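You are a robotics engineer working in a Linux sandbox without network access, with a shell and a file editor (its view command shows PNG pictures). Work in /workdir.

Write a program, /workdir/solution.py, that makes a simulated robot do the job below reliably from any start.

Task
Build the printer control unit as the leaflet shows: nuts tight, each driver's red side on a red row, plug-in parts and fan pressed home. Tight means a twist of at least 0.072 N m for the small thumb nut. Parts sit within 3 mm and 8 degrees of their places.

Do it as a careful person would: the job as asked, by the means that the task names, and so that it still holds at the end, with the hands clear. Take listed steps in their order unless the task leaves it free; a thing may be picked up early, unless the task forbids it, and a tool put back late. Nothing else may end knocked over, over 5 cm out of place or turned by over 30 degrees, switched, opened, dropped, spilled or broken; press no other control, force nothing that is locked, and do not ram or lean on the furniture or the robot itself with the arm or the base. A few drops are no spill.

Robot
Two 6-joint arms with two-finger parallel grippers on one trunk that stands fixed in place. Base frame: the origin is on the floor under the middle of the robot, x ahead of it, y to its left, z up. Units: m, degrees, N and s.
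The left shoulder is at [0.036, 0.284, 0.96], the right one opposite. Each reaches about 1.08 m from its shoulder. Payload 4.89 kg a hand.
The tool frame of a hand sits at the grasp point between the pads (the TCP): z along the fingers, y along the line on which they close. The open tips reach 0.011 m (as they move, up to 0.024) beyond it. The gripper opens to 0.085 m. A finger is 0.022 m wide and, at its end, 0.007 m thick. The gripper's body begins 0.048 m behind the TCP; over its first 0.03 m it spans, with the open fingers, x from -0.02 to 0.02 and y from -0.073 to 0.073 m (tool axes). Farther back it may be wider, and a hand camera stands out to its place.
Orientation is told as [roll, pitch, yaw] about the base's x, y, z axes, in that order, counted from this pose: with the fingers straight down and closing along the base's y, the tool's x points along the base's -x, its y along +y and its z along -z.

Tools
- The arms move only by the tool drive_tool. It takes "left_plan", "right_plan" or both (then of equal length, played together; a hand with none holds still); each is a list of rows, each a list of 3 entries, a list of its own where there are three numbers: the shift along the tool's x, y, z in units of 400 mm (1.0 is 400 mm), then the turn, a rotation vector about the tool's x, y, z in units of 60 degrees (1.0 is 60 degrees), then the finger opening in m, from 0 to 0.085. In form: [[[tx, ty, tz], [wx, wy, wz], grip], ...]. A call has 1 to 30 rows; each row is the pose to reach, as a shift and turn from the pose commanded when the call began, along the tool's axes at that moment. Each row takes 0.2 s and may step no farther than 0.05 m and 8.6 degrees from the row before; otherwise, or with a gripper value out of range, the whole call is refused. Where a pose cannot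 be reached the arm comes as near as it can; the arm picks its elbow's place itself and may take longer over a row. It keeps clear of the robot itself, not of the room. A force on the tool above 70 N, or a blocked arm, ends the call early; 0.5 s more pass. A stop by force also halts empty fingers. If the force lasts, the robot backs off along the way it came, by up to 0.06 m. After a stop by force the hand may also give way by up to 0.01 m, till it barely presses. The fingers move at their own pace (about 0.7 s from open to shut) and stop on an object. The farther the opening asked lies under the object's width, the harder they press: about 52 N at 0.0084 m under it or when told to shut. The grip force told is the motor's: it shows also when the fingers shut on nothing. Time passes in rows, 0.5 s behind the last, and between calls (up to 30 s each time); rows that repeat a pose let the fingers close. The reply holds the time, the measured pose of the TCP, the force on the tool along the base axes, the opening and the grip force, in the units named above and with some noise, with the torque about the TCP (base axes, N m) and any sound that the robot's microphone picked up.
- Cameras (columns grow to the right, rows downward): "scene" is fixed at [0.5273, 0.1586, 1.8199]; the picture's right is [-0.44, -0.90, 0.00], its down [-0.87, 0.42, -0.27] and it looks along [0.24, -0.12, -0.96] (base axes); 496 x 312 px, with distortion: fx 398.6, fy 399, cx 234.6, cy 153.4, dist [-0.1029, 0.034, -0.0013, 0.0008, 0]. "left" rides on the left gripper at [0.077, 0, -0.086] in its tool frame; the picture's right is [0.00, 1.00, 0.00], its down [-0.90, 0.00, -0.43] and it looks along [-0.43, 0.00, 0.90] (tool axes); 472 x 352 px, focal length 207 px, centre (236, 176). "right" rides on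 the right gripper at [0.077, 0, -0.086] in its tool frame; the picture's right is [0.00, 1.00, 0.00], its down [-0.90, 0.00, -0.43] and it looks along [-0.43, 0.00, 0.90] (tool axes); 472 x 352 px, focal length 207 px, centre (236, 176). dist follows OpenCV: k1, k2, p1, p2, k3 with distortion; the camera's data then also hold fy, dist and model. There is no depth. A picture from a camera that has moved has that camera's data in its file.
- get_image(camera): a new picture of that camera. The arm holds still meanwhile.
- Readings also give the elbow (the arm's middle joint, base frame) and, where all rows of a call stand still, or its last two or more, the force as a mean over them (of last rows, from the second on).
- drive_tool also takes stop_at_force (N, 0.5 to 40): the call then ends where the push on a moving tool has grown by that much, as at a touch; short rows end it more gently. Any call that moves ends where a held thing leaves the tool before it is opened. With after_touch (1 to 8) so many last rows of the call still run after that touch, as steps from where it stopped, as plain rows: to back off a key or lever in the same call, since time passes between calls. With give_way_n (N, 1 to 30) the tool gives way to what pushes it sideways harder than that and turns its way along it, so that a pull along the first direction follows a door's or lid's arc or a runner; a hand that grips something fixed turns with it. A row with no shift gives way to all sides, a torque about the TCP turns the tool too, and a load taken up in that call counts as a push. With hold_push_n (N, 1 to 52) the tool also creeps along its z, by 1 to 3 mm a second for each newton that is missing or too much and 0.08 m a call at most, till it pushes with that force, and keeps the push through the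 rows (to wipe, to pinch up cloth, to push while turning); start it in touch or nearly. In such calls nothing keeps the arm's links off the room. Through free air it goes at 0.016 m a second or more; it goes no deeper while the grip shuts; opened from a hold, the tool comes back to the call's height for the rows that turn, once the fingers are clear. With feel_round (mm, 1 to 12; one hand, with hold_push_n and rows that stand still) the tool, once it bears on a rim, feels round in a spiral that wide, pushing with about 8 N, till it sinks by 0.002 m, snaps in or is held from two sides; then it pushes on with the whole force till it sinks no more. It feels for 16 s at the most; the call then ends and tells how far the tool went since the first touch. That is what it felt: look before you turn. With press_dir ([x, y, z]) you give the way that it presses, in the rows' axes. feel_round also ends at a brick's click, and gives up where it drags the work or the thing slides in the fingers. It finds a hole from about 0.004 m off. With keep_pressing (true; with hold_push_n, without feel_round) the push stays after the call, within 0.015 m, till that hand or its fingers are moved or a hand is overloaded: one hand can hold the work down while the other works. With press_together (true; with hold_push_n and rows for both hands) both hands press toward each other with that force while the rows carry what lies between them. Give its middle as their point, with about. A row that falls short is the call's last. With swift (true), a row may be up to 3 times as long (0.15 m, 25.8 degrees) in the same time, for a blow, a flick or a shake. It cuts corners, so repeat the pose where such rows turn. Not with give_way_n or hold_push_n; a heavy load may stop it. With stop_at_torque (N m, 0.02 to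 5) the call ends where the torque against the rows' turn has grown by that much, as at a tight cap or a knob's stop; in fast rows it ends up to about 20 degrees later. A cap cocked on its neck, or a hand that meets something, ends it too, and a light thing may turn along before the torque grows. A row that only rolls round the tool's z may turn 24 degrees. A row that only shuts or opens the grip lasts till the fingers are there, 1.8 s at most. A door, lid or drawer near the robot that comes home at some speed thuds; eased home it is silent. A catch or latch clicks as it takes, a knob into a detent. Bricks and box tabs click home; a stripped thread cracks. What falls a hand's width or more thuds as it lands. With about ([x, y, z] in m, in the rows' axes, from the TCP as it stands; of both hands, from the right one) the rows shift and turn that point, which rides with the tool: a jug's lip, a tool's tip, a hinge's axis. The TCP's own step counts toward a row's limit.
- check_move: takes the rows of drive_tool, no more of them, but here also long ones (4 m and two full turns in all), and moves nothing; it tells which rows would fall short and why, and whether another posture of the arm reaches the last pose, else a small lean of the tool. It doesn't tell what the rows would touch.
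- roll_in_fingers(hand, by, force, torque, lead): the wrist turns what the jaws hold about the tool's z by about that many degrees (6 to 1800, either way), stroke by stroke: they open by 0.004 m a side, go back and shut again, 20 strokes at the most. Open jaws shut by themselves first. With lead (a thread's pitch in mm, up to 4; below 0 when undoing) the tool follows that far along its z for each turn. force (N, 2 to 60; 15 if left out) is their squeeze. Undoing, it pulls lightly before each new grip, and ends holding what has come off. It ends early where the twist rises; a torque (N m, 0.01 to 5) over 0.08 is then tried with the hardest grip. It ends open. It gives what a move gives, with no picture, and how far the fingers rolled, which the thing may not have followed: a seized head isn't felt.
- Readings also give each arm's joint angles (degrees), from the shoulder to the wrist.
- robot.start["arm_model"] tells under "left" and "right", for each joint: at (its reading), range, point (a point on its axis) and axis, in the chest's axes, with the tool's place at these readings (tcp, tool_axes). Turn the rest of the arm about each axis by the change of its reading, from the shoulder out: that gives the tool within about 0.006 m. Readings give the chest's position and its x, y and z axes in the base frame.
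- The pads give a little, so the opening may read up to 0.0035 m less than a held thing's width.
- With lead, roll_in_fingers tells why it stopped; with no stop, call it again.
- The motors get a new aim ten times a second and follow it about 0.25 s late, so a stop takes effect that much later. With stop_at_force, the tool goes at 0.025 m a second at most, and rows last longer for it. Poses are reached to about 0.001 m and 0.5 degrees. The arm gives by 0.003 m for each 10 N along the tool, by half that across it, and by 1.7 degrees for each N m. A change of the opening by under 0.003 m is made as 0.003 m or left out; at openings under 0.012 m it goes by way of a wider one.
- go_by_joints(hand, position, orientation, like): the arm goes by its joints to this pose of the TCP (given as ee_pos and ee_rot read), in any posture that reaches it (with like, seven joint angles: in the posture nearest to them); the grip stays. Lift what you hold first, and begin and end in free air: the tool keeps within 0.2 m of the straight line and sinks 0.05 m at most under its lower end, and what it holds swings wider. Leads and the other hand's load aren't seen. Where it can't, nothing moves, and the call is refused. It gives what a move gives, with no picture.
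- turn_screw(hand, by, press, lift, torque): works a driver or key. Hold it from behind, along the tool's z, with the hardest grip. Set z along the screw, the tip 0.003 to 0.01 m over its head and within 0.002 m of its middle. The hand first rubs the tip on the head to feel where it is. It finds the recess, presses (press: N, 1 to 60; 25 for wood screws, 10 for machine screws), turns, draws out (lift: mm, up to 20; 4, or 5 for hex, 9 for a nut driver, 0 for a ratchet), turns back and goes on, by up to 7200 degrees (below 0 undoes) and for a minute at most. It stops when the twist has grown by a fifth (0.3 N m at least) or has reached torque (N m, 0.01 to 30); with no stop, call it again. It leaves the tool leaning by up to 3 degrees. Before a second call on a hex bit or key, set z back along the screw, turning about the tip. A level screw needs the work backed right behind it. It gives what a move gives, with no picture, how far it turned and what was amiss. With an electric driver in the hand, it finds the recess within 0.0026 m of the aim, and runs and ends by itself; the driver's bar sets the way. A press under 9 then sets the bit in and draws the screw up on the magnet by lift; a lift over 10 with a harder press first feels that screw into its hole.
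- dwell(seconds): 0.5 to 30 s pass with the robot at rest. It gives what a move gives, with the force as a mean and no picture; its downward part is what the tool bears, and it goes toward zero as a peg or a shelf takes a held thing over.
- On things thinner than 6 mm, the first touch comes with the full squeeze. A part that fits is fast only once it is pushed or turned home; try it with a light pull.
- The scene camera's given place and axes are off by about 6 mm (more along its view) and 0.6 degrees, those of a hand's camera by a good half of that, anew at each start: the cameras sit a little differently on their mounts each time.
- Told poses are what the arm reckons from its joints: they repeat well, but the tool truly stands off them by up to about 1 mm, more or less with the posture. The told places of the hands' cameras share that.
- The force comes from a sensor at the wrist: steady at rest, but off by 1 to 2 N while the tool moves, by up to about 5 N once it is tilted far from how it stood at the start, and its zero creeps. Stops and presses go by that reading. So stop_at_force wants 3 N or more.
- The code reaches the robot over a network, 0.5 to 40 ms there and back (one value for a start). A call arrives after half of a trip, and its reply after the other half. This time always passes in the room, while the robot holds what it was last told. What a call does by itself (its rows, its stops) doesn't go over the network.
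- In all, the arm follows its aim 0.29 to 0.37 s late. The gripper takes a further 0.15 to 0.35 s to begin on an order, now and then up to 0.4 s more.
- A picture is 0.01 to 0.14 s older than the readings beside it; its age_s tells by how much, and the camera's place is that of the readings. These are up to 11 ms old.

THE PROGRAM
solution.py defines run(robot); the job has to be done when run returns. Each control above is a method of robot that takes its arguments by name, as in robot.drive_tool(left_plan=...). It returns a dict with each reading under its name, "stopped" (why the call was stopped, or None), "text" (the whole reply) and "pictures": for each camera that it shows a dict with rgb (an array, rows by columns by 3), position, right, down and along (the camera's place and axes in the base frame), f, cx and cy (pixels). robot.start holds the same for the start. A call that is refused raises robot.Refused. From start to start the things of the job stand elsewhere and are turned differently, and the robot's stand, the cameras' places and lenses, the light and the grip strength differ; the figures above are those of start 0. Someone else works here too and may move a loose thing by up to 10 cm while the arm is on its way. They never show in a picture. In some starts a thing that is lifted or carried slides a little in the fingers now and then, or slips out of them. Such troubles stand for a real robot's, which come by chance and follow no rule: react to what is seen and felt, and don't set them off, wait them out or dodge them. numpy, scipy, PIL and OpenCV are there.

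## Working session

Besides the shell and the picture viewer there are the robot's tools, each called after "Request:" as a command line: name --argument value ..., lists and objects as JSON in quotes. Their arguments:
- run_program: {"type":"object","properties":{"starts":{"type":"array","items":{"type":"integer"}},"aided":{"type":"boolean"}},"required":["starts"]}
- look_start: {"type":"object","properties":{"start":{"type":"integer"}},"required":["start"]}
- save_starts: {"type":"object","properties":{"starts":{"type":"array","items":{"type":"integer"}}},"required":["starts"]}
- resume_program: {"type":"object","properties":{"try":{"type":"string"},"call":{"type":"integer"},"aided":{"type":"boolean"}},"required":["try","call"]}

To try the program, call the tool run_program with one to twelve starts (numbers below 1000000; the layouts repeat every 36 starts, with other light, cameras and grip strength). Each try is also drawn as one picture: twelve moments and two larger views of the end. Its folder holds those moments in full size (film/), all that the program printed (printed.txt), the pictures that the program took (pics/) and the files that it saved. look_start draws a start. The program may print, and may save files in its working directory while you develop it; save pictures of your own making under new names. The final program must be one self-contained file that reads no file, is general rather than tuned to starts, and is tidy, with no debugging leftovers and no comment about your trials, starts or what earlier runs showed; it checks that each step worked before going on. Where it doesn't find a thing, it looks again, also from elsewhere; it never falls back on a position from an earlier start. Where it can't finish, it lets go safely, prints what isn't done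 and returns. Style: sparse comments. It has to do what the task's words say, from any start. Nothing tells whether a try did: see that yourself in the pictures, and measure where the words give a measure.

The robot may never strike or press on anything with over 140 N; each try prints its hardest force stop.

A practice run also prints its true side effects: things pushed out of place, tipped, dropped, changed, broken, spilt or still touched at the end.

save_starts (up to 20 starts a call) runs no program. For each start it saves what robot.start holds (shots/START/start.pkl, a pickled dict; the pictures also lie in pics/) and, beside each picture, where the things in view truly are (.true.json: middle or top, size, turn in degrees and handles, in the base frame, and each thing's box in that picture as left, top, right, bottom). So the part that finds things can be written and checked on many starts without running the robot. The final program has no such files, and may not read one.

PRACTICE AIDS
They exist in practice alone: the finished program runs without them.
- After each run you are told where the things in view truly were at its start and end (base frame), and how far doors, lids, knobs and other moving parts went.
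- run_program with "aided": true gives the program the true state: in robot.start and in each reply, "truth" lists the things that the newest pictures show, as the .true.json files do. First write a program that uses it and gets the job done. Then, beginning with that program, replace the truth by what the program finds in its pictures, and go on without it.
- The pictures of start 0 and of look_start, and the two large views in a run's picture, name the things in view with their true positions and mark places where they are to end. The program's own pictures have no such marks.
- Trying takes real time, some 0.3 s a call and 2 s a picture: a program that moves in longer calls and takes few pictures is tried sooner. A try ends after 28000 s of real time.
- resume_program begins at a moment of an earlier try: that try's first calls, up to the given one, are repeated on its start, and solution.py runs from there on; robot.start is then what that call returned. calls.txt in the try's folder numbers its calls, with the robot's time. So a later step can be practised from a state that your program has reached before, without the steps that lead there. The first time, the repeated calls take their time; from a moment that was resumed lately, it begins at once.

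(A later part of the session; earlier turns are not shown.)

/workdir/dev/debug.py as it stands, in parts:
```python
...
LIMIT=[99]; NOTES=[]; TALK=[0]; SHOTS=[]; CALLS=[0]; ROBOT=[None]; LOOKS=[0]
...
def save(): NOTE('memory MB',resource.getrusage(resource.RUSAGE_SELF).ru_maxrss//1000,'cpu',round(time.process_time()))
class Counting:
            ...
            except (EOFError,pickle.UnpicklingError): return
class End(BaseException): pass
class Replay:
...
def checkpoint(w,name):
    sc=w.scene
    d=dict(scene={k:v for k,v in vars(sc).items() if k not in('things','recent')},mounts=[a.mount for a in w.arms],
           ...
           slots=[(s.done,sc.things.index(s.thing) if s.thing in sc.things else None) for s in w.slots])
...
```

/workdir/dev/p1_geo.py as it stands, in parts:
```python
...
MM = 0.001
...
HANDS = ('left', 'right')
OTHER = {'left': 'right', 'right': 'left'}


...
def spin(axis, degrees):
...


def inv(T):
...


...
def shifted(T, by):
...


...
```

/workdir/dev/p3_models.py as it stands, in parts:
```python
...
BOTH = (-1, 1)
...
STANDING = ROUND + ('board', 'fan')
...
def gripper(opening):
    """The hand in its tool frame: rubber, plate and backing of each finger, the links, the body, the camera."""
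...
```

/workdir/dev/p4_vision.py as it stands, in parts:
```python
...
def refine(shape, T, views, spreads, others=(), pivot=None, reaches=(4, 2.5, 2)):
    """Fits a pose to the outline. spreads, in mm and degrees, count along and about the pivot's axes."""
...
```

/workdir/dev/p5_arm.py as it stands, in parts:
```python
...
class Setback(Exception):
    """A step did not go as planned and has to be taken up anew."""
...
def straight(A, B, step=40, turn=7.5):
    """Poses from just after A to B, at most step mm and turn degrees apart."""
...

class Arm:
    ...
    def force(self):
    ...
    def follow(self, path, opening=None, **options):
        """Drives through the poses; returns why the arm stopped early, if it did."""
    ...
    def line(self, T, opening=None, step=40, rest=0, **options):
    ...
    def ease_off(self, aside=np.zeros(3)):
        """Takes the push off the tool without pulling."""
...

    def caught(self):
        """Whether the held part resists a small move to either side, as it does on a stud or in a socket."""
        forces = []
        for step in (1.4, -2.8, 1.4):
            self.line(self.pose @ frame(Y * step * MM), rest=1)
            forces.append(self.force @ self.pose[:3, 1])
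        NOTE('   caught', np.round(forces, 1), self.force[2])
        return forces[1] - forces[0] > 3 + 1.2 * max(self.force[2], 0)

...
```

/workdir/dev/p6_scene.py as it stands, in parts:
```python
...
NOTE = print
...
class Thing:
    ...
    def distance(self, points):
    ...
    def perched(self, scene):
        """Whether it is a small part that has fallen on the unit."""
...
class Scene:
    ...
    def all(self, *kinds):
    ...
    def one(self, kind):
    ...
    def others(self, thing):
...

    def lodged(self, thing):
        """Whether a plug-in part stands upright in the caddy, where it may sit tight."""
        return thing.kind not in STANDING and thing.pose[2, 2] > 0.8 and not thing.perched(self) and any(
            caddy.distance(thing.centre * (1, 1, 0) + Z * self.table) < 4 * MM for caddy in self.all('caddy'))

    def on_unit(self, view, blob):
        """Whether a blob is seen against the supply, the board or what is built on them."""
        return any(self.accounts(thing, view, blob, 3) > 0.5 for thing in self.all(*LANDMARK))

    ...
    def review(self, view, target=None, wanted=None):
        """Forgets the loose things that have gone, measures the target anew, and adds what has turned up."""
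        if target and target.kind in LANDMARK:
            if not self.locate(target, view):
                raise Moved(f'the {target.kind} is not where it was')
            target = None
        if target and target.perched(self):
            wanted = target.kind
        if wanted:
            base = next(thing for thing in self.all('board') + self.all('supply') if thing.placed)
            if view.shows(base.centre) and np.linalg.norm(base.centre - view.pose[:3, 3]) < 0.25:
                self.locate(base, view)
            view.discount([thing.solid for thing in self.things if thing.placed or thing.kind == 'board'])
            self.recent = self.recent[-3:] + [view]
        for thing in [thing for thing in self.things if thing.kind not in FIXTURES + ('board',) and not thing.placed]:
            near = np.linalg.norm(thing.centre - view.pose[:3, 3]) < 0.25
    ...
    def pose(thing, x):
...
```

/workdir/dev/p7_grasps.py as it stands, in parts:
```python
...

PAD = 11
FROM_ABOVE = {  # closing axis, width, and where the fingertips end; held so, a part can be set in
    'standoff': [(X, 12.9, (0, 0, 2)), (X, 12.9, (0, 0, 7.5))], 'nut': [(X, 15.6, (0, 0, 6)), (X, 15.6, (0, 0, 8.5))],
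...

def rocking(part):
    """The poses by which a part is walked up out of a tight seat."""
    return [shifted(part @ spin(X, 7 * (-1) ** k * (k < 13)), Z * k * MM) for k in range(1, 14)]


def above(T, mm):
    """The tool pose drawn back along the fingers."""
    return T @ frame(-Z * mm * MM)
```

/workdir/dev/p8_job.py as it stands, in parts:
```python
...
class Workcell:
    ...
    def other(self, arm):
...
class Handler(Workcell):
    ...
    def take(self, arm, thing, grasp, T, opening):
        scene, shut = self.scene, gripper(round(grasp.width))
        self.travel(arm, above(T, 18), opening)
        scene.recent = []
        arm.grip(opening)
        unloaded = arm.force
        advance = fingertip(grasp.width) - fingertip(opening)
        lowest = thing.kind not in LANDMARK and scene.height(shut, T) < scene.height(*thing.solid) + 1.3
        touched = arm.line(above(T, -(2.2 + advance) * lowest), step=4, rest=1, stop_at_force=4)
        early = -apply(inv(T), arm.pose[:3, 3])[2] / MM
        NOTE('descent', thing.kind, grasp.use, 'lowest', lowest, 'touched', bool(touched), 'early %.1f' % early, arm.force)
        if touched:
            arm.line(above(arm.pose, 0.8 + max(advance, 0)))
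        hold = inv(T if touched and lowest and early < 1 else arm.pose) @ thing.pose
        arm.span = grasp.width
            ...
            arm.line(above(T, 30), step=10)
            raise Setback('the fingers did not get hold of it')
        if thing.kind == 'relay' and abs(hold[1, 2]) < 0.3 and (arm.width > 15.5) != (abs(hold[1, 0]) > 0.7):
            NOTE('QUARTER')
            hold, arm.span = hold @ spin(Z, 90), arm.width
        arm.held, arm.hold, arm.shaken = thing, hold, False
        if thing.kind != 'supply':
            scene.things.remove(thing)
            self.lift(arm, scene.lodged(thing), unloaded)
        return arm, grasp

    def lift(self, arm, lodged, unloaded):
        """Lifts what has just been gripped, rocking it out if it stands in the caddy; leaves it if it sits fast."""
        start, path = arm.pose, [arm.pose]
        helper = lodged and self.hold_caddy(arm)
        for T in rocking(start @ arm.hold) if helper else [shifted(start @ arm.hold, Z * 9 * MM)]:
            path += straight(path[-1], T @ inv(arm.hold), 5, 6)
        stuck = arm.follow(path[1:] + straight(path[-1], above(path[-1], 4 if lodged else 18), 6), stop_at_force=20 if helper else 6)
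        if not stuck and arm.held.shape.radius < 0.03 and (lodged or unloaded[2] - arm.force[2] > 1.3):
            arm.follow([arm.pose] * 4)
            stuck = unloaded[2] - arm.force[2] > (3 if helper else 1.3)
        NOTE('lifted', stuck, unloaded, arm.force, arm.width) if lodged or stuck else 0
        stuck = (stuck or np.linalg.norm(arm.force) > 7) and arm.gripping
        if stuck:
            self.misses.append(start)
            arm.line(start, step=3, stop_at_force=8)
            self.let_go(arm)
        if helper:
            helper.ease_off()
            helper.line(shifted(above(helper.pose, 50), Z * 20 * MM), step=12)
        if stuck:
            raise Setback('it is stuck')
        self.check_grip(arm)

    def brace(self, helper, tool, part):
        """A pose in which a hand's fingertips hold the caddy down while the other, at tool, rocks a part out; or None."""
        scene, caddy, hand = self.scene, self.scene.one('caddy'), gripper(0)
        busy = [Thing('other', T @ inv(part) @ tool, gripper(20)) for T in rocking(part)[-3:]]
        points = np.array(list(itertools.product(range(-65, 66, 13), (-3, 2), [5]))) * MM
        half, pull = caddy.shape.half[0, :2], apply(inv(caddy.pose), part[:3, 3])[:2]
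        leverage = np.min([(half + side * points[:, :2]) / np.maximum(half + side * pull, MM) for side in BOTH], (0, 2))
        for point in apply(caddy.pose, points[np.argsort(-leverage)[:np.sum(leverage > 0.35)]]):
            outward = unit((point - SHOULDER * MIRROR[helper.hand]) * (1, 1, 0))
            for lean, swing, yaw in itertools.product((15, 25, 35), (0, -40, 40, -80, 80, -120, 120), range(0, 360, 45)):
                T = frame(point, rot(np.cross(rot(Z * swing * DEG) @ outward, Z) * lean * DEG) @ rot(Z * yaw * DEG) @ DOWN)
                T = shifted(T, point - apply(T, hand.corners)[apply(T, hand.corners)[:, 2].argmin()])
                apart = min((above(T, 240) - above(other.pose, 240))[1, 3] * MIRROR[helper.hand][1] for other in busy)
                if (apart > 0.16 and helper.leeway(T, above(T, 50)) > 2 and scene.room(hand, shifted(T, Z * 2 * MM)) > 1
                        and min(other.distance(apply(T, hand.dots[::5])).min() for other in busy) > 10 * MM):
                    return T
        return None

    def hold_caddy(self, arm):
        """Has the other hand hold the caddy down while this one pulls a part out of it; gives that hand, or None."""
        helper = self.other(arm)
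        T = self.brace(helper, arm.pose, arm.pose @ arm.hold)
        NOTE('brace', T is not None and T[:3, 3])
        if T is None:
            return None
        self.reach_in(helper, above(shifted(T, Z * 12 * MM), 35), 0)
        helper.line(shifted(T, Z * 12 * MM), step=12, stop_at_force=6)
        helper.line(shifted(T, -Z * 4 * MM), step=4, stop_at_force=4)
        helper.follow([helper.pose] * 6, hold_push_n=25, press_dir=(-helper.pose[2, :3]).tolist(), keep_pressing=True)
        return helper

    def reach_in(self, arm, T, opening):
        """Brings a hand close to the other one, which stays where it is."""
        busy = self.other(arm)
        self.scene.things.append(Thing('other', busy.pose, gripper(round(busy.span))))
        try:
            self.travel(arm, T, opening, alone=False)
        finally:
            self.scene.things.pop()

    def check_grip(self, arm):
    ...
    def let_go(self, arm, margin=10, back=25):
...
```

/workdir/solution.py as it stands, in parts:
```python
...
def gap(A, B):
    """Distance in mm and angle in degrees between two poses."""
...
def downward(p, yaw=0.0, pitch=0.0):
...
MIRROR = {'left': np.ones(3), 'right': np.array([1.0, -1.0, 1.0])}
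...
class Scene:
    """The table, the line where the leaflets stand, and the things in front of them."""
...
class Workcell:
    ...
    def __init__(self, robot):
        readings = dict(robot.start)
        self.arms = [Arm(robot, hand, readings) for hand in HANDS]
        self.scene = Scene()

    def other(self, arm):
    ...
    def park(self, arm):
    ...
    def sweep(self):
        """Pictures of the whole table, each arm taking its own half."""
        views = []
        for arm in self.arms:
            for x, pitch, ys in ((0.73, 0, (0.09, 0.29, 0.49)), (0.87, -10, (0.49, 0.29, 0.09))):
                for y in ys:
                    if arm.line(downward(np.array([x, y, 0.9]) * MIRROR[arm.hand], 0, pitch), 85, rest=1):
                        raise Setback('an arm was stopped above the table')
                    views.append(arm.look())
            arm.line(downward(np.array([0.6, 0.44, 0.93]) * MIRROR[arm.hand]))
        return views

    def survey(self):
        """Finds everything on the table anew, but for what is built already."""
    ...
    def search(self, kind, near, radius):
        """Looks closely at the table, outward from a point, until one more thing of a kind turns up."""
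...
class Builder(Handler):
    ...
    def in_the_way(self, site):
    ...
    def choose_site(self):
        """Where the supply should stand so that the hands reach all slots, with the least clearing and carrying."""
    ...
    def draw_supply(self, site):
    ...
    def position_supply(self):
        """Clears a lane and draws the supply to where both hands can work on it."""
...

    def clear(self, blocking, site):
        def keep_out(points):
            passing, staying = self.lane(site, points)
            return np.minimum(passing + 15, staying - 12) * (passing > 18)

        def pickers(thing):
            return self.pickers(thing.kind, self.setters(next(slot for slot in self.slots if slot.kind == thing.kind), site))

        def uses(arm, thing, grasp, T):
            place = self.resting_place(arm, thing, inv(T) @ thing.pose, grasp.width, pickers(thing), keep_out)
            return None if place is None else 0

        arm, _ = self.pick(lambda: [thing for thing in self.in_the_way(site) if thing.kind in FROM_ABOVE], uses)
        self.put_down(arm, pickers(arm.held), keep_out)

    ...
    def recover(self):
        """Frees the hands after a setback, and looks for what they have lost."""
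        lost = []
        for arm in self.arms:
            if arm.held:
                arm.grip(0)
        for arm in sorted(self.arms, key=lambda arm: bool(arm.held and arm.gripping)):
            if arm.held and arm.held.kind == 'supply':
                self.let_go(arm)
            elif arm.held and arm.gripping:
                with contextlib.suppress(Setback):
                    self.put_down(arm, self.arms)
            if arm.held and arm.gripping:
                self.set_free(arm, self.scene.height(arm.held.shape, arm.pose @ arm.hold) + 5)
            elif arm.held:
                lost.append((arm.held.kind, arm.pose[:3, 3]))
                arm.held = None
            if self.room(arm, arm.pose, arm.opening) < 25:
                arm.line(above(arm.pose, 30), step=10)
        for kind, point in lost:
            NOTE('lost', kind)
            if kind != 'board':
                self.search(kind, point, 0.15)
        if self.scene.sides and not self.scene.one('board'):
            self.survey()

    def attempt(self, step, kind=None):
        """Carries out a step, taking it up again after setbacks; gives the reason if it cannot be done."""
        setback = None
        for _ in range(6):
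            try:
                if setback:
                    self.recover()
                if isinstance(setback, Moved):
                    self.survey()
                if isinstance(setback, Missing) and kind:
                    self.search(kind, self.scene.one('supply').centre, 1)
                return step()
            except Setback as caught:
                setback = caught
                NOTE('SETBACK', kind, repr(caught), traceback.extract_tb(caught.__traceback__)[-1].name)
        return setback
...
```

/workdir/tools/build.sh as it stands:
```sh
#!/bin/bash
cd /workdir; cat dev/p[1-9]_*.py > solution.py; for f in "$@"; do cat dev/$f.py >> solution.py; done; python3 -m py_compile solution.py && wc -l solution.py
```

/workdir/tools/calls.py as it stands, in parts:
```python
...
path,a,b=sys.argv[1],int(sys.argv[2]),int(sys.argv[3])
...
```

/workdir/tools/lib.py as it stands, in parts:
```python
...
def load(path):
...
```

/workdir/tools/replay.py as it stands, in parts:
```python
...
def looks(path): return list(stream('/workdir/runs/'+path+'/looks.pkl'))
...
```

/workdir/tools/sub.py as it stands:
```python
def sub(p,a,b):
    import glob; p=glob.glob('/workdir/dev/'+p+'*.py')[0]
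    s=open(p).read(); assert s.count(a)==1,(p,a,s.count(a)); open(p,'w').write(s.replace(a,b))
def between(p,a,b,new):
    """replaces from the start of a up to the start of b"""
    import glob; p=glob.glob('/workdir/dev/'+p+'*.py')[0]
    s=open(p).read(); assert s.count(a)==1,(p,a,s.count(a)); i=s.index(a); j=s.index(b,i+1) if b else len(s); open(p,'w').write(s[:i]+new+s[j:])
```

```bash
cd /workdir; cut -c1-190 runs/025_start18/notes.txt | grep -v -E "\] \('locate" | head -50; python3 tools/calls.py 025_start18 6 22 | cut -c1-190
```

```text
[0] === slot 13
[6] descent red fuse set lowest False touched False early -0.1 [-0.5  0.3  0.8]
[7] grip width 6.1 of 5.2
[7] brace False
[9] lifted True [-0.5  0.2  0.6] [-0.4  0.2 -0.9] 5.1000000000000005
[12] SETBACK red fuse Setback('it is stuck') lift
[25] descent red fuse move lowest True touched False early -3.2 [0.1 1.  0.9]
[26] grip width 18.9 of 19.2
[26] brace [0.8658 0.2291 0.7637]
[33] lifted True [-0.3  1.2  1. ] [  7.4   2.4 -14.1] 18.9
[38] SETBACK red fuse Setback('it is stuck') lift
[45] descent red fuse move lowest False touched False early -0.0 [-0.2  0.5  0.4]
[46] grip width 19.2 of 20.0
[46] brace [0.8658 0.1985 0.7639]
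[53] lifted True [0.1 0.2 1. ] [  1.5   3.1 -19.3] 18.9
[58] SETBACK red fuse Setback('it is stuck') lift
[71] descent red fuse move lowest True touched False early -3.5 [-0.1  1.   0.5]
[72] grip width 19.2 of 20.7
[72] brace [0.8605 0.2422 0.7637]
[77]    | drive_tool stopped in row 30 (left hand): the force on the tool passed its limit at 70 N (the readings are from after the stop) 
[77] lifted stopped in row 30 (left hand): the force on the tool passed its limit at 70 N (the readings are from after the stop); the commanded pose is now the measured one [-0.1  1.1  0.7] 
[81] SETBACK red fuse Setback('it is stuck') lift
[91] descent red fuse move lowest False touched True early 6.8 [ 0.  -0.3  1.7]
[92] grip width 32.8 of 19.4
[94] SETBACK red fuse Setback('the fingers did not get hold of it') take
[94] memory MB 224 cpu 792
6 l 6r [-0.3 -0.1 17.9] [ 0.  -0.1 -0.1] g19 {'stop_at_force': 4} -> [850.7 152.4 770.2] [-10.8  -5.2 -89.9] F [-0.5  0.3  0.8] w18.9 t 281.8  
7 l 1r [-0.  0.  0.] [-0. -0.  0.] g0  -> [851.7 152.7 772.6] [-10.2  -5.1 -89.7] F [-1.   1.6  4.5] w6.1 t 283.3  
8 l 3r [ -0.8  -1.6 -12.8] [ 0.  0. -0.] g0 {'stop_at_force': 6} -> [851.8 152.6 782.8] [-10.9  -5.3 -89.9] F [-0.7  0.1 -1.3] w5.1 t 284.8  
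9 l 4r [-0. -0.  0.] [-0. -0.  0.] g0  -> [851.8 152.6 783. ] [-10.8  -5.2 -89.9] F [-0.4  0.2 -0.9] w5.1 t 286.3  
10 l 4r [ 1.   1.8 10.2] [-0.6  0.1 -0.2] g0 {'stop_at_force': 8} -> [852.1 152.4 775.3] [ -9.6  -5.3 -89.6] F [-1.7 -0.5  5.7] w5.1 t 287.8  
11 l 1r [-0.  0.  0.] [ 0. -0. -0.] g15  -> [852.4 152.4 775.7] [ -9.1  -5.3 -89.7] F [-0.7  0.5  0.3] w14.7 t 290.2  
12 l 4r [  0.  -0. -25.] [-0. -0.  0.] g15  -> [855.5 155.3 797.6] [-10.4  -5.4 -89.5] F [-0.3  0.1  0.1] w14.7 t 291.7  
13 l 4r [ -0.   0. -30.] [ 0. -0. -0.] g15  -> [861.5 158.1 826.5] [-10.4  -5.4 -89.5] F [-0.3  0.1  0.2] w14.7 t 293.2  
14 l 28r [ 273.2 -278.2  -80.8] [-12.4  -3.9 -89.7] g15  -> [599.7 438.9 931. ] [ 0.1 -0.1 -0.1] F [ 0.  -0.2  0.2] w14.7 t 329.5  
15 r 25r [-225.   594.2  123.8] [  5.2 -24.3  -1.5] g85  -> [825.4 154.6 806.4] [ -5.8 -24.1   2.7] F [0.1 0.7 0.7] w84.8 t 335.6  
16 get_image right
17 r 25r [ 180.7 -602.2 -156.1] [-5.1 24.2  1.4] g85  -> [ 599.9 -440.5  930.1] [ 0.  -0.2 -0.1] F [ 0.4  0.4 -0.3] w84.8 t 342.1  
18 l 18r [-259.6 -279.6  127.5] [ 4.1 12.3  6.1] g85  -> [859.2 159.6 802.9] [-4.6 12.1 -6.7] F [-0.6  0.4  0.6] w85.1 t 347.2  
19 get_image left
20 l 18r [310.3 242.4 -83.1] [ -3.9 -12.3  -6.2] g85  -> [599.4 440.1 929.3] [-0.2 -0.3  0. ] F [-0.2 -0.2 -0.2] w85.1 t 381.5  
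21 r 25r [-229.1  595.6  137.5] [ -0.4 -35.8  -1.2] g85  -> [829.4 155.7 792. ] [ -0.2 -35.9   1.2] F [-0.3  0.7  0.5] w84.8 t 387.2  
22 get_image right
```

```bash
cd /workdir && python3 tools/calls.py 025_start18 25 82 | grep -v get_image | cut -c1-200 | sed -n '1,14p;20,30p;42,56p'; python3 - <<'E'
import pickle,cv2,numpy as np
def stream(path):
    with open(path,'rb') as f:
        while True:
            try: yield pickle.load(f)
            except Exception: return
L=[p for p in stream('runs/025_start18/looks.pkl')]
print([p['call'] for p in L])
for p in L: print(p['call'],[ (t['centre'],t['yaw'],t['tilt']) for t in p['truth'] if 'red' in t['name']],[np.round(t[1][:3,3],4) for t in p['things'] if t[0] in('red fuse',)])
L=[L[0],L[3],L[4],L[-3],L[-2],L[-1]]
im=np.vstack([np.hstack([cv2.resize(p['rgb'][40:260,90:385],(472,352),interpolation=cv2.INTER_CUBIC) for p in L[k:k+3]]) for k in (0,3)])
cv2.imwrite('v/a.png',im[...,::-1])
E
```

```text
25 r 7r [-0.4 -0.1 22.1] [-0.1 -0.1  0.1] g33 {'stop_at_force': 4} -> [853.2 155.3 762.3] [  0.7 -36.    0.3] F [0.1 1.  0.9] w32.8 t 414.3  
26 r 1r [ 0. -0.  0.] [0. 0. 0.] g0  -> [853.2 155.4 762.3] [  0.7 -36.    0.3] F [-0.1  1.   1. ] w18.9 t 415.6  
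27 l 17r [-266.9 -190.4  127. ] [ 32.   15.9 -43.7] g0  -> [866.7 250.  802.6] [-24.5  25.5  39.5] F [0.4 1.4 1.5] w0.0 t 421.2  
28 l 3r [ 1.  -1.5 34. ] [0.3 0.  0.2] g0 {'stop_at_force': 6} -> [866.4 229.2 775.8] [-25.   25.5  39.2] F [0.9 1.8 1.7] w0.0 t 423.3  
29 l 5r [-6.5  6.6 13.2] [-0.1 -0.1 -0.1] g0 {'stop_at_force': 4} -> [866.2 229.6 761.6] [-25.1  25.5  39.2] F [1.  1.3 1.8] w0.0 t 425.4 stopped in row 5 (left ha 
30 l 6r [ 0.  0. -0.] [-0. -0.  0.] g0 {'hold_push_n': 25, 'keep_pressing': True} -> [866.1 229.8 761.2] [-25.6  25.5  39. ] F [-4.4  1.5 24.1] w0.0 t 427.2  
31 r 30r [-6.1  0.9 -8.2] [ 1.8  0.  -1.5] g0 {'stop_at_force': 20} -> [853.6 155.8 766.7] [ -2.6 -35.9   2.2] F [  4.6   1.3 -12.8] w18.9 t 433.9  
32 r 8r [ -4.7  -0.9 -11.2] [-2.2 -0.1  1.5] g0 {'stop_at_force': 20} -> [852.2 155.3 777.4] [  1.2 -36.1  -0.3] F [  7.4   2.7 -14.9] w18.9 t 436.3  
33 r 4r [ 0. -0. -0.] [-0. -0.  0.] g0  -> [851.9 155.6 778.2] [  1.2 -36.1  -0.3] F [  7.4   2.4 -14.1] w18.9 t 437.8  
34 r 6r [ 8.3 -0.5 13.6] [ 0.1  0.1 -0.5] g0 {'stop_at_force': 8} -> [852.2 154.5 768.2] [  0.6 -36.2   0.3] F [ 5.7  0.8 -6.8] w18.9 t 439.7  
35 r 1r [ 0.  0. -0.] [ 0. -0. -0.] g29  -> [852.3 154.8 767.4] [  0.7 -36.2   0.5] F [-0.1  0.3  0.1] w29.1 t 442.8  
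36 r 4r [  0.  -0. -25.] [-0. -0. -0.] g29  -> [837.7 154.7 788.6] [  0.5 -36.    0.6] F [0.5 1.  0.2] w29.6 t 444.2  
37 l 2r [ 4.8 -4.4 -9.2] [ 0.  0. -0.] g0  -> [866.1 229.3 761.7] [-25.1  25.5  39.2] F [1.2 1.9 2.9] w0.0 t 445.3  
38 l 6r [  8.6  -7.7 -66.3] [-0. -0.  0.] g0  -> [867.7 257.7 822.6] [-25.   25.5  39.3] F [0.5 1.4 1.1] w0.0 t 447.2  
45 r 6r [ 0.2 -0.2 18.3] [ 0.   0.1 -0.4] g34 {'stop_at_force': 4} -> [847.1 152.8 771.2] [  0.2 -24.   28.7] F [-0.2  0.5  0.4] w33.9 t 494.6  
46 r 1r [0. 0. 0.] [-0.  0. -0.] g0  -> [847.1 152.8 771.3] [  0.2 -24.1  28.8] F [-0.6 -0.1  0.4] w19.2 t 496.1  
47 l 28r [-267.2 -227.5  122.3] [ 14.8 -28.3 132.6] g0  -> [867.2 212.5 808. ] [  16.6  -18.7 -137.8] F [0.6 0.9 1.2] w0.0 t 502.9  
48 l 3r [ 0.4 -0.6 35.1] [-0.  -0.2 -0.1] g0 {'stop_at_force': 6} -> [865.6 198.3 775.8] [  16.5  -19.2 -137.8] F [0.5 1.4 1.6] w0.0 t 505.0  
49 l 4r [ 5.5 -4.3 14.4] [-0.1  0.2  0.1] g0 {'stop_at_force': 4} -> [866.1 198.2 762.2] [  16.6  -19.2 -137.8] F [1.1 1.2 1.6] w0.0 t 506.8 stopped in row 4 (left ha 
50 l 6r [-0.  0.  0.] [-0. -0. -0.] g0 {'hold_push_n': 25, 'keep_pressing': True} -> [866.1 198.3 762. ] [  16.9  -19.4 -137.9] F [-4.2 -0.7 24.3] w0.0 t 508.7  
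51 r 30r [-4.7  0.7 -9.1] [ 1.8  0.7 -1.1] g0 {'stop_at_force': 20} -> [847.3 153.8 775.6] [ -2.2 -22.9  30.6] F [  1.   -0.3 -18.7] w18.9 t 515.4  
52 r 8r [ -2.7  -1.2 -12.2] [-1.7 -1.2  1.7] g0 {'stop_at_force': 20} -> [846.5 152.8 787.5] [  0.4 -24.4  28.6] F [  2.5   4.3 -21.8] w18.9 t 517.7  
53 r 4r [-0.  0.  0.] [-0. -0. -0.] g0  -> [846.3 152.9 789. ] [  0.5 -24.4  28.3] F [  1.5   3.1 -19.3] w18.9 t 519.2  
54 r 6r [ 6.7 -0.6 16.4] [ 0.1  0.3 -0.5] g0 {'stop_at_force': 8} -> [846.2 152.2 777.7] [  0.1 -24.1  29.1] F [ 1.  -0.2  0.8] w18.9 t 521.3  
55 r 1r [0. 0. 0.] [-0.  0. -0.] g29  -> [845.8 151.5 776.2] [  0.2 -24.1  28.8] F [0.  0.  0.7] w29.6 t 522.6  
70 r 1r [ 0. -0.  0.] [ 0. -0.  0.] g35  -> [840.3 159.2 778.3] [  0.  -36.1 -18.9] F [-0.1  1.1  0.7] w35.5 t 615.7  
71 r 7r [ 0.  -0.5 21. ] [0.1 0.1 0.2] g35 {'stop_at_force': 4} -> [851.9 153.6 761.2] [ -0.1 -36.1 -18.9] F [-0.1  1.   0.5] w35.5 t 617.8  
72 r 1r [ 0. -0.  0.] [-0. -0.  0.] g0  -> [851.9 153.7 761.4] [  0.  -36.1 -18.9] F [-0.1  1.3  1.1] w19.2 t 619.3  
73 l 16r [-260.4 -177.3  126.4] [ 32.5  15.5 -43.8] g0  -> [860.9 262.2 803.2] [-25.   25.3  39.3] F [0.3 1.2 1.4] w0.0 t 624.7  
74 l 3r [-0.  -1.  34.1] [ 0.2 -0.2  0.1] g0 {'stop_at_force': 6} -> [860.9 242.5 776.6] [-24.9  25.2  39.3] F [0.5 1.6 1.2] w0.0 t 626.7  
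75 l 5r [-6.8  6.5 14.1] [ 0.3 -0.1  0. ] g0 {'stop_at_force': 4} -> [861.2 242.4 769.1] [-25.5  25.2  39.5] F [1.6 0.8 1.8] w0.0 t 628.1 stopped in row 4 (left ha 
76 l 6r [0. 0. 0.] [ 0.  0. -0.] g0 {'hold_push_n': 25, 'keep_pressing': True} -> [863.  242.6 767.1] [-26.4  25.1  39.2] F [ 2.   0.2 23.2] w0.0 t 630.0  
77 r 30r [-6.2 -0.9 -8.3] [-1.3 -0.   1.9] g0 {'stop_at_force': 20} -> [852.8 152.2 772.3] [  4.2 -36.6 -22.5] F [0.3 0.7 0.3] w19.5 t 636.9 stopped in row 30 (left h 
78 r 4r [7.6 0.5 8. ] [ 2.1  0.6 -2.9] g0 {'stop_at_force': 8} -> [851.7 153.6 761. ] [  0.2 -35.7 -19.1] F [1.3 0.8 3. ] w19.5 t 638.4  
79 r 1r [0. 0. 0.] [ 0.  0. -0.] g29  -> [850.9 153.6 760.4] [  0.1 -35.7 -19. ] F [-0.2  1.7  2.1] w29.6 t 639.7  
80 r 4r [  0.   0. -25.] [0. 0. 0.] g29  -> [838.  158.6 780.3] [  0.2 -35.7 -19.1] F [ 0.2  0.8 -0.5] w29.6 t 641.2  
81 l 6r [  8.5  -8.  -66.3] [ 0. -0.  0.] g0  -> [864.1 272.4 826.9] [-26.1  25.   39. ] F [0.3 0.9 1.3] w0.0 t 643.1  
82 r 3r [  0.   0. -30.] [ 0.  0. -0.] g29  -> [820.9 164.1 804. ] [  0.2 -35.8 -19. ] F [0.5 0.8 0. ] w29.6 t 644.4  
[3, 16, 19, 22, 42, 62, 65, 68, 85, 88]
3 [([0.846, 0.156, 0.747], 2.0, 0)] [array([0.8463, 0.1558, 0.7458])]
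16 [([0.848, 0.156, 0.747], 0.0, 1)] [array([0.8465, 0.1492, 0.7418])]
19 [([0.848, 0.156, 0.747], 0.0, 1)] [array([0.846 , 0.1559, 0.7455])]
22 [([0.848, 0.156, 0.747], 0.0, 1)] [array([0.8486, 0.1555, 0.7444])]
42 [([0.847, 0.156, 0.749], -1.0, 6)] [array([0.8476, 0.1548, 0.7503])]
62 [([0.845, 0.155, 0.75], -6.0, 4)] [array([0.8512, 0.1553, 0.7502])]
65 [([0.845, 0.155, 0.75], -6.0, 4)] [array([0.85 , 0.155, 0.743])]
68 [([0.845, 0.155, 0.75], -6.0, 4)] [array([0.846 , 0.1544, 0.7466])]
85 [([0.856, 0.156, 0.737], -11.0, 87)] [array([0.8477, 0.1549, 0.7441])]
88 [([0.856, 0.156, 0.737], -11.0, 87)] [array([0.8521, 0.1571, 0.7387])]
```

View /workdir/v/a.png

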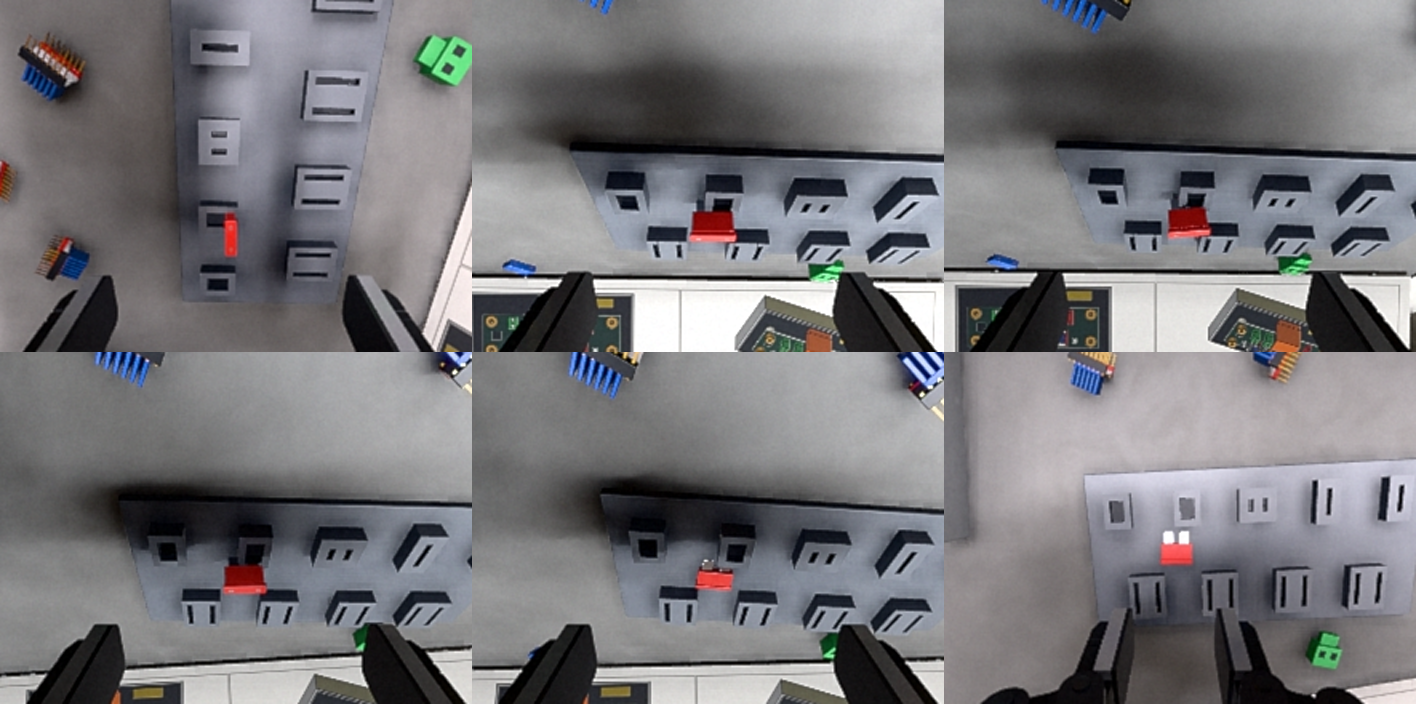

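```bash
cd /workdir && python3 - <<'E'
exec(open('tools/sub.py').read())
between('p6','    def lodged(self, thing):','    def on_unit','''    def on_caddy(self, thing):
        return not thing.perched(self) and thing.shape.radius < 0.03 and any(
            caddy.distance(thing.centre * (1, 1, 0) + Z * self.table) < 4 * MM for caddy in self.all('caddy'))

    def lodged(self, thing):
        """Whether a plug-in part stands upright in the caddy, where it may sit tight."""
        return thing.kind not in STANDING and thing.pose[2, 2] > 0.8 and self.on_caddy(thing)

''')
sub('p6',"""        if target and target.perched(self):
            wanted""","""        if target and self.on_caddy(target):
            caddy = self.one('caddy')
            fit = refine(caddy.shape, caddy.pose, [view], (4, 4, 0.2, 0.1, 0.1, 3), self.others(caddy), reaches=(6, 4, 3, 2))
            caddy.pose = fit.pose if fit.quality > 0.3 else caddy.pose
        if target and target.perched(self):
            wanted""")
between('p8','    def lift(self, arm, lodged, unloaded):','    def brace(','''    def lift(self, arm, unloaded=None):
        """Lifts what has just been gripped; leaves it if it sits fast or, judging by the unloaded force, brings more along."""
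        start = arm.pose
        if self.scene.lodged(arm.held):
            self.work_loose(arm, unloaded)
        raised = shifted(arm.pose, Z * 9 * MM)
        stuck = arm.follow(straight(arm.pose, raised, 5) + straight(raised, above(raised, 18), 6), stop_at_force=6)
        stuck = stuck or np.linalg.norm(arm.force) > 7 or unloaded is not None and unloaded[2] - arm.steady_force()[2] > 1.1
        NOTE('lifted', stuck, unloaded, arm.force, arm.width) if unloaded is not None or stuck else 0
        if stuck and arm.gripping:
            self.misses.append(start)
            arm.line(start, step=3, stop_at_force=8)
            self.let_go(arm)
            raise Setback('it is stuck')
        self.check_grip(arm)

    def work_loose(self, arm, unloaded):
        """Rocks the gripped part up out of the caddy while the other hand holds that down."""
        helper, part = self.other(arm), arm.pose @ arm.hold
        T = self.brace(helper, arm.pose, part)
        NOTE('brace', T is not None and T[:3, 3])
        if T is None:
            return
        self.reach_in(helper, above(shifted(T, Z * 12 * MM), 35), 0)
        helper.line(shifted(T, Z * 12 * MM), step=12, stop_at_force=6)
        helper.line(shifted(T, -Z * 4 * MM), step=4, stop_at_force=4)
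        helper.follow([helper.pose] * 6, hold_push_n=30, press_dir=(-helper.pose[2, :3]).tolist(), keep_pressing=True)
        for rise in (5, 7, 8, 9, 9, 10, 10):
            path = [arm.pose]
            for lean in (ROCK, -ROCK) * 4 + (0,):
                path += straight(path[-1], shifted(part @ spin(X, lean), Z * rise * MM) @ inv(arm.hold), 2, 7)
            arm.follow(path[1:], stop_at_force=25)
            NOTE('rocked', rise, arm.force, helper.force, arm.width)
            if np.linalg.norm(arm.steady_force() - unloaded) < 2.5 or helper.force[2] < 10:
                break
        helper.ease_off()
        helper.line(shifted(above(helper.pose, 50), Z * 20 * MM), step=12)

''')
between('p8','    def hold_caddy(self, arm):','    def reach_in(','')
sub('p8',"busy = [Thing('other', T @ inv(part) @ tool, gripper(20)) for T in rocking(part)[-3:]]",
 "busy = [Thing('other', shifted(part @ spin(X, ROCK * side), Z * 7 * MM) @ inv(part) @ tool, gripper(20)) for side in BOTH]")
sub('p8',"unloaded = arm.force\n","unloaded = arm.steady_force() if scene.on_caddy(thing) else None\n")
sub('p8',"self.lift(arm, scene.lodged(thing), unloaded)","self.lift(arm, unloaded)")
sub('p8',"def lift(self, arm, unloaded=None):","def lift(self, arm, unloaded):")
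between('p7','def rocking(part):','def above(T, mm):','')
sub('p7',"PAD = 11\n","PAD, ROCK = 11, 10\n")
sub('p5',"""    def caught(self):""","""    def steady_force(self):
        self.follow([self.pose] * 5)
        return np.array(self.readings.get(self.hand + '_mean force', self.force))

    def caught(self):""")
sub('p1',"OTHER = {'left': 'right', 'right': 'left'}\n","")
E
grep -n "OTHER" dev/p*.py; grep -n "DEBUG" dev/p*.py | cut -c1-120; python3 - <<'E'
import pickle
def stream(path):
    with open(path,'rb') as f:
        while True:
            try: yield pickle.load(f)
            except Exception: return
R=list(stream('/workdir/runs/025_start18/replies.pkl'))
print([k for k in R[9][2] if 'force' in k], R[9][2].get('left_mean force'))
E
sed -n '/def position_supply/,/def clear/p' dev/p9_build.py | head -3; grep -n "rest" runs/025_start18/notes.txt | head -2
```

```text
dev/p6_scene.py:3:DEBUG = __import__('collections').deque(maxlen=3)
dev/p6_scene.py:139:        DEBUG.append(('locate', thing.kind, fit.quality, fit.support, gap(fit.pose, thing.pose)))
dev/p6_scene.py:272:        DEBUG.append((sign, len(blob), found, thing and self.accounts(thing, view, blob, 1.2)))
dev/p9_build.py:186:        NOTE(DEBUG[-1])
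['left_ft_force', 'left_mean force', 'left_grasp_force', 'right_ft_force', 'right_mean force', 'right_grasp_force'] [-0.58, 0.22, -1.03]
    def position_supply(self):
        """Clears a lane and draws the supply to where both hands can work on it."""
        scene, supply = self.scene, self.scene.one('supply')
```

```bash
cd /workdir && python3 - <<'E'
exec(open('tools/sub.py').read())
between('p9','    def position_supply(self):','    def clear(self','''    def position_supply(self):
        """Clears a lane and draws the supply to where both hands can work on it, if there is such a place."""
        site = self.choose_site()
        if site is None:
            return
        NOTE('site', site[:3, 3], [t.kind for t in self.in_the_way(site)])
        for _ in range(14):
            if self.in_the_way(site):
                self.clear(site)
        if self.in_the_way(site):
            raise Setback('the way for the supply is not clear')
        if gap(site, self.scene.one('supply').pose)[0] > 5:
            self.draw_supply(site)

''')
sub('p9',"def clear(self, blocking, site):","def clear(self, site):")
between('p9','    def attempt(self, step, kind=None):',None,'''    def withdraw(self):
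        self.recover()
        for arm in self.arms if self.scene.sides else ():
            self.park(arm)

    def attempt(self, step, kind=None):
        """Carries out a step, taking it up again after setbacks; gives the last one if it cannot be done."""
        setback = None
        for count in range(9):
            try:
                if setback:
                    self.recover()
                if self.scene.sides and (isinstance(setback, Moved) or count == 5):
                    self.survey()
                if isinstance(setback, Missing) and kind:
                    self.search(kind, self.scene.one('supply').centre, 1)
                return step()
            except Exception as caught:
                setback = caught
                NOTE('SETBACK', kind, repr(caught), traceback.extract_tb(caught.__traceback__)[-1].name, '' if isinstance(caught, Setback) else traceback.format_exc(limit=-3))
        return setback


def run(robot):
    builder = Builder(robot)
    setback = builder.attempt(builder.survey) or builder.attempt(builder.position_supply)
    for slot in builder.slots:
        setback = setback or builder.attempt(functools.partial(builder.fill, slot), slot.kind)
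    if builder.attempt(builder.withdraw):
        print('The hands could not be drawn clear.')
    if setback:
        print(f'Stopped: {setback}. Not done:', ', '.join(slot.kind for slot in builder.slots if not slot.done))
    else:
        print('The control unit is built.')
''')
sub('p9',"""        lost = []
        for arm in self.arms:
            if arm.held:""","""        lost = []
        if not self.scene.sides:
            return
        for arm in self.arms:
            if arm.held:""")
sub('p9',"if self.scene.sides and not self.scene.one('board'):","if not self.scene.one('board'):")
sub('p8',"""        self.scene = Scene()
""","""        self.scene, self.sweeps = Scene(), 0
""")
sub('p8',"""        \"\"\"Pictures of the whole table, each arm taking its own half.\"\"\"
        views = []
""","""        \"\"\"Pictures of the whole table, each arm taking its own half, and each time from other places.\"\"\"
        views, aside = [], np.array([(0, 0, 0), (-0.02, 0.05, 0.01), (-0.04, -0.04, 0.02)][self.sweeps % 3])
        self.sweeps += 1
""")
sub('p8',"downward(np.array([x, y, 0.9]) * MIRROR[arm.hand], 0, pitch)","downward((aside + (x, y, 0.9)) * MIRROR[arm.hand], 0, pitch)")
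E
cat > dev/g5.py <<'E'
LIMIT[0]=16; _run,_fill,_init,_pos=run,Builder.fill,Builder.__init__,Builder.position_supply
def _i(s,r): _init(s,r); WORLD.append(s)
def _f(s,slot):
    i=s.slots.index(slot); NOTE('=== slot',i,slot.kind); _fill(s,slot); checkpoint(s,str(i))
def _p(s): _pos(s); checkpoint(s,'placed')
Builder.__init__,Builder.fill,Builder.position_supply=_i,_f,_p
def run(robot):
    try: _run(Counting(robot))
    except End: print('ended by limit')
    finally: save(); print(sum('SETBACK' in n for n in NOTES),'setbacks; done',sum(s.done for s in WORLD[0].slots))
E
sed -i "s/class End(BaseException): pass/class End(BaseException): pass/" dev/debug.py; tools/build.sh debug g5; python3 -m pyflakes solution.py 2>&1 | head
```

```text
2411 solution.py
python3.13: No module named pyflakes
```

Request:
run_program --starts '[37,43,48,54]' --aided false

```text
start 37: the program ran to its end; ended at 2231 s after 811 calls; force stops 0; side effects: none; picture: runs/026_start37/film.png
truly, at the start (base frame, m): power supply middle [0.87, -0.027, 0.758], turned -98.0 degrees; printer mainboard middle [0.863, -0.295, 0.747], turned -67.0 degrees; nylon standoff middle [0.681, -0.061, 0.736], turned -107.0 degrees; nylon standoff middle [0.711, 0.01, 0.736], turned 8.0 degrees; nylon standoff middle [0.721, 0.224, 0.736], turned 18.0 degrees; nylon standoff middle [0.657, 0.155, 0.736], turned -51.0 degrees; small thumb nut middle [0.691, -0.346, 0.736], turned -62.0 degrees; small thumb nut middle [0.757, -0.238, 0.736], turned 5.0 degrees; small thumb nut middle [0.738, -0.338, 0.736], turned 62.0 degrees; small thumb nut middle [0.701, 0.044, 0.736], turned -78.0 degrees; stepper driver middle [0.762, 0.128, 0.737], turned -14.0 degrees; stepper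 driver middle [0.728, 0.182, 0.737], turned -62.0 degrees; stepper driver middle [0.733, 0.311, 0.737], turned 32.0 degrees; stepper driver middle [0.788, 0.388, 0.737], turned 11.0 degrees; red fuse middle [0.963, 0.315, 0.732], turned 42.0 degrees; blue fuse middle [0.804, 0.228, 0.732], turned 11.0 degrees
truly, at the end (base frame, m): power supply middle [0.825, -0.012, 0.758], turned -99.0 degrees; printer mainboard middle [0.825, -0.013, 0.783], turned -99.0 degrees; nylon standoff middle [0.795, -0.088, 0.772], turned 26.0 degrees; nylon standoff middle [0.832, -0.093, 0.772], turned -63.0 degrees; small thumb nut middle [0.856, 0.063, 0.785], turned -25.0 degrees; small thumb nut middle [0.832, -0.093, 0.785], turned 1.0 degrees; small thumb nut middle [0.794, -0.088, 0.785], turned 76.0 degrees; small thumb nut middle [0.818, 0.069, 0.785], turned -84.0 degrees; stepper driver middle [0.834, -0.053, 0.793], turned -99.0 degrees; stepper driver middle [0.846, 0.024, 0.793], turned -99.0 degrees; stepper driver middle [0.842, -0.002, 0.793], turned -99.0 degrees; red fuse middle [0.818, 0.039, 0.791], turned 81.0 degrees; blue fuse middle [0.815, 0.016, 0.791], turned 81.0 degrees; green terminal plug middle [0.801, -0.06, 0.791], turned 81.0 degrees; green terminal plug middle [0.805, -0.037, 0.792], turned 81.0 degrees; orange fan bridge middle [0.825, -0.012, 0.796], turned 81.0 degrees
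The control unit is built.
1 setbacks; done 19

start 43: the program ran to its end; ended at 1193 s after 427 calls; force stops 0; side effects: none; picture: runs/026_start43/film.png
truly, at the start (base frame, m): power supply middle [0.888, 0.026, 0.758], turned -85.0 degrees; printer mainboard middle [0.851, -0.236, 0.747], turned -101.0 degrees; nylon standoff middle [0.74, 0.241, 0.736], turned 19.0 degrees; nylon standoff middle [0.675, 0.338, 0.736], turned 111.0 degrees; nylon standoff middle [0.675, 0.468, 0.736], turned -149.0 degrees; nylon standoff middle [0.754, 0.369, 0.736], turned 88.0 degrees; small thumb nut middle [0.754, -0.155, 0.736], turned 68.0 degrees; small thumb nut middle [0.673, -0.329, 0.736], turned -131.0 degrees; small thumb nut middle [0.671, -0.177, 0.736], turned -95.0 degrees; small thumb nut middle [0.817, -0.113, 0.736], turned 12.0 degrees; stepper driver middle [0.805, 0.444, 0.737], turned -19.0 degrees; stepper driver middle [0.934, 0.435, 0.737], turned -91.0 degrees; stepper driver middle [0.678, 0.149, 0.737], turned -60.0 degrees; stepper driver middle [0.777, 0.515, 0.737], turned 107.0 degrees; red fuse middle [0.711, 0.158, 0.732], turned 153.0 degrees; blue fuse middle [0.679, 0.39, 0.732], turned 160.0 degrees
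truly, at the end (base frame, m): power supply middle [0.72, 0.014, 0.758], turned -83.0 degrees; printer mainboard middle [0.72, 0.014, 0.783], turned -83.0 degrees; small thumb nut middle [0.729, 0.095, 0.787], turned 47.0 degrees; small thumb nut middle [0.812, 0.089, 0.736], turned -94.0 degrees; small thumb nut middle [0.671, -0.177, 0.736], turned -95.0 degrees; small thumb nut middle [0.691, 0.09, 0.785], turned -53.0 degrees; stepper driver middle [0.805, 0.444, 0.737], turned -19.0 degrees; stepper driver middle [0.934, 0.435, 0.737], turned -91.0 degrees; stepper driver middle [0.678, 0.149, 0.737], turned -60.0 degrees; stepper driver middle [0.777, 0.515, 0.737], turned 107.0 degrees; red fuse middle [0.711, 0.158, 0.732], turned 153.0 degrees; blue fuse middle [0.679, 0.39, 0.732], turned 160.0 degrees; yellow relay middle [0.949, 0.187, 0.737], turned -40.0 degrees; green terminal plug middle [0.808, 0.309, 0.738], turned -179.0 degrees; green terminal plug middle [0.703, 0.234, 0.736], turned 178.0 degrees; orange fan bridge middle [0.738, -0.249, 0.752], turned 53.0 degrees
Stopped: it does not keep still in the fingers. Not done: nut, nut, nut, driver, driver, driver, driver, red fuse, blue fuse, plug, plug, relay, fan
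9 setbacks; done 6

start 48: the program ran to its end; ended at 2478 s after 947 calls; force stops 1, the hardest at 70 N; side effects: none; picture: runs/026_start48/film.png
truly, at the start (base frame, m): power supply middle [0.911, 0.069, 0.758], turned -92.0 degrees; printer mainboard middle [0.935, -0.19, 0.747], turned -63.0 degrees; nylon standoff middle [0.805, 0.276, 0.736], turned 161.0 degrees; nylon standoff middle [0.991, 0.43, 0.736], turned -20.0 degrees; nylon standoff middle [0.763, 0.348, 0.736], turned -133.0 degrees; nylon standoff middle [0.768, 0.435, 0.736], turned 102.0 degrees; small thumb nut middle [0.725, 0.162, 0.736], turned 3.0 degrees; small thumb nut middle [0.777, -0.291, 0.736], turned -18.0 degrees; small thumb nut middle [0.796, 0.16, 0.736], turned -175.0 degrees; small thumb nut middle [0.791, -0.14, 0.736], turned -61.0 degrees; stepper driver middle [0.936, 0.227, 0.737], turned 67.0 degrees; stepper driver middle [0.785, 0.219, 0.737], turned 13.0 degrees; stepper driver middle [0.826, 0.328, 0.737], turned 92.0 degrees; stepper driver middle [0.784, 0.475, 0.737], turned 4.0 degrees; red fuse middle [0.805, 0.432, 0.732], turned 142.0 degrees; blue fuse middle [0.914, 0.303, 0.737], turned 81.0 degrees
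truly, at the end (base frame, m): power supply middle [0.792, 0.002, 0.758], turned -92.0 degrees; printer mainboard middle [0.792, 0.002, 0.783], turned -92.0 degrees; nylon standoff middle [0.81, -0.077, 0.772], turned -51.0 degrees; nylon standoff middle [0.771, -0.076, 0.772], turned 170.0 degrees; small thumb nut middle [0.775, 0.082, 0.785], turned -14.0 degrees; small thumb nut middle [0.771, -0.076, 0.785], turned -13.0 degrees; small thumb nut middle [0.813, 0.08, 0.785], turned 167.0 degrees; small thumb nut middle [0.809, -0.077, 0.785], turned -65.0 degrees; stepper driver middle [0.807, -0.011, 0.793], turned -92.0 degrees; stepper driver middle [0.807, 0.015, 0.793], turned -92.0 degrees; stepper driver middle [0.806, -0.037, 0.793], turned -92.0 degrees; stepper driver middle [0.808, 0.041, 0.793], turned -92.0 degrees; red fuse middle [0.779, 0.052, 0.791], turned 88.0 degrees; blue fuse middle [0.778, 0.029, 0.791], turned 88.0 degrees; green terminal plug middle [0.775, -0.025, 0.791], turned 88.0 degrees; green terminal plug middle [0.774, -0.049, 0.791], turned 88.0 degrees
The control unit is built.
8 setbacks; done 19

start 54: the program ran to its end; ended at 2555 s after 905 calls; force stops 0; side effects: none; picture: runs/026_start54/film.png
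truly, at the start (base frame, m): power supply middle [0.743, -0.055, 0.758], turned -106.0 degrees; printer mainboard middle [0.893, -0.343, 0.747], turned -97.0 degrees; nylon standoff middle [0.942, 0.162, 0.736], turned -53.0 degrees; nylon standoff middle [0.75, 0.285, 0.736], turned 100.0 degrees; nylon standoff middle [0.725, 0.246, 0.736], turned -172.0 degrees; small thumb nut middle [0.934, -0.073, 0.736], turned -65.0 degrees; small thumb nut middle [0.953, -0.117, 0.736], turned 126.0 degrees; small thumb nut middle [0.914, -0.115, 0.736], turned -150.0 degrees; small thumb nut middle [0.731, -0.43, 0.736], turned 32.0 degrees; stepper driver middle [0.751, 0.129, 0.737], turned -34.0 degrees; stepper driver middle [0.763, 0.229, 0.737], turned -129.0 degrees; stepper driver middle [0.719, 0.177, 0.737], turned 152.0 degrees; stepper driver middle [0.718, 0.357, 0.737], turned -162.0 degrees; red fuse middle [0.846, 0.156, 0.747], turned 2.0 degrees; blue fuse middle [0.956, 0.014, 0.732], turned -53.0 degrees; yellow relay middle [0.913, 0.353, 0.737], turned -57.0 degrees
truly, at the end (base frame, m): power supply middle [0.741, -0.054, 0.758], turned -106.0 degrees; printer mainboard middle [0.741, -0.055, 0.783], turned -106.0 degrees; nylon standoff middle [0.702, -0.125, 0.772], turned -79.0 degrees; nylon standoff middle [0.738, -0.135, 0.772], turned 87.0 degrees; small thumb nut middle [0.701, -0.125, 0.785], turned -96.0 degrees; small thumb nut middle [0.738, -0.135, 0.785], turned 126.0 degrees; small thumb nut middle [0.781, 0.017, 0.785], turned -150.0 degrees; small thumb nut middle [0.745, 0.027, 0.785], turned -27.0 degrees; stepper driver middle [0.766, -0.021, 0.793], turned -106.0 degrees; stepper driver middle [0.758, -0.046, 0.793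], turned -106.0 degrees; stepper driver middle [0.744, -0.096, 0.793], turned -106.0 degrees; red fuse middle [0.74, -0.002, 0.791], turned -106.0 degrees; blue fuse middle [0.734, -0.024, 0.791], turned 74.0 degrees; green terminal plug middle [0.717, -0.076, 0.791], turned -106.0 degrees; green terminal plug middle [0.711, -0.099, 0.791], turned 74.0 degrees; orange fan bridge middle [0.741, -0.054, 0.796], turned 74.0 degrees
The control unit is built.
7 setbacks; done 19
```

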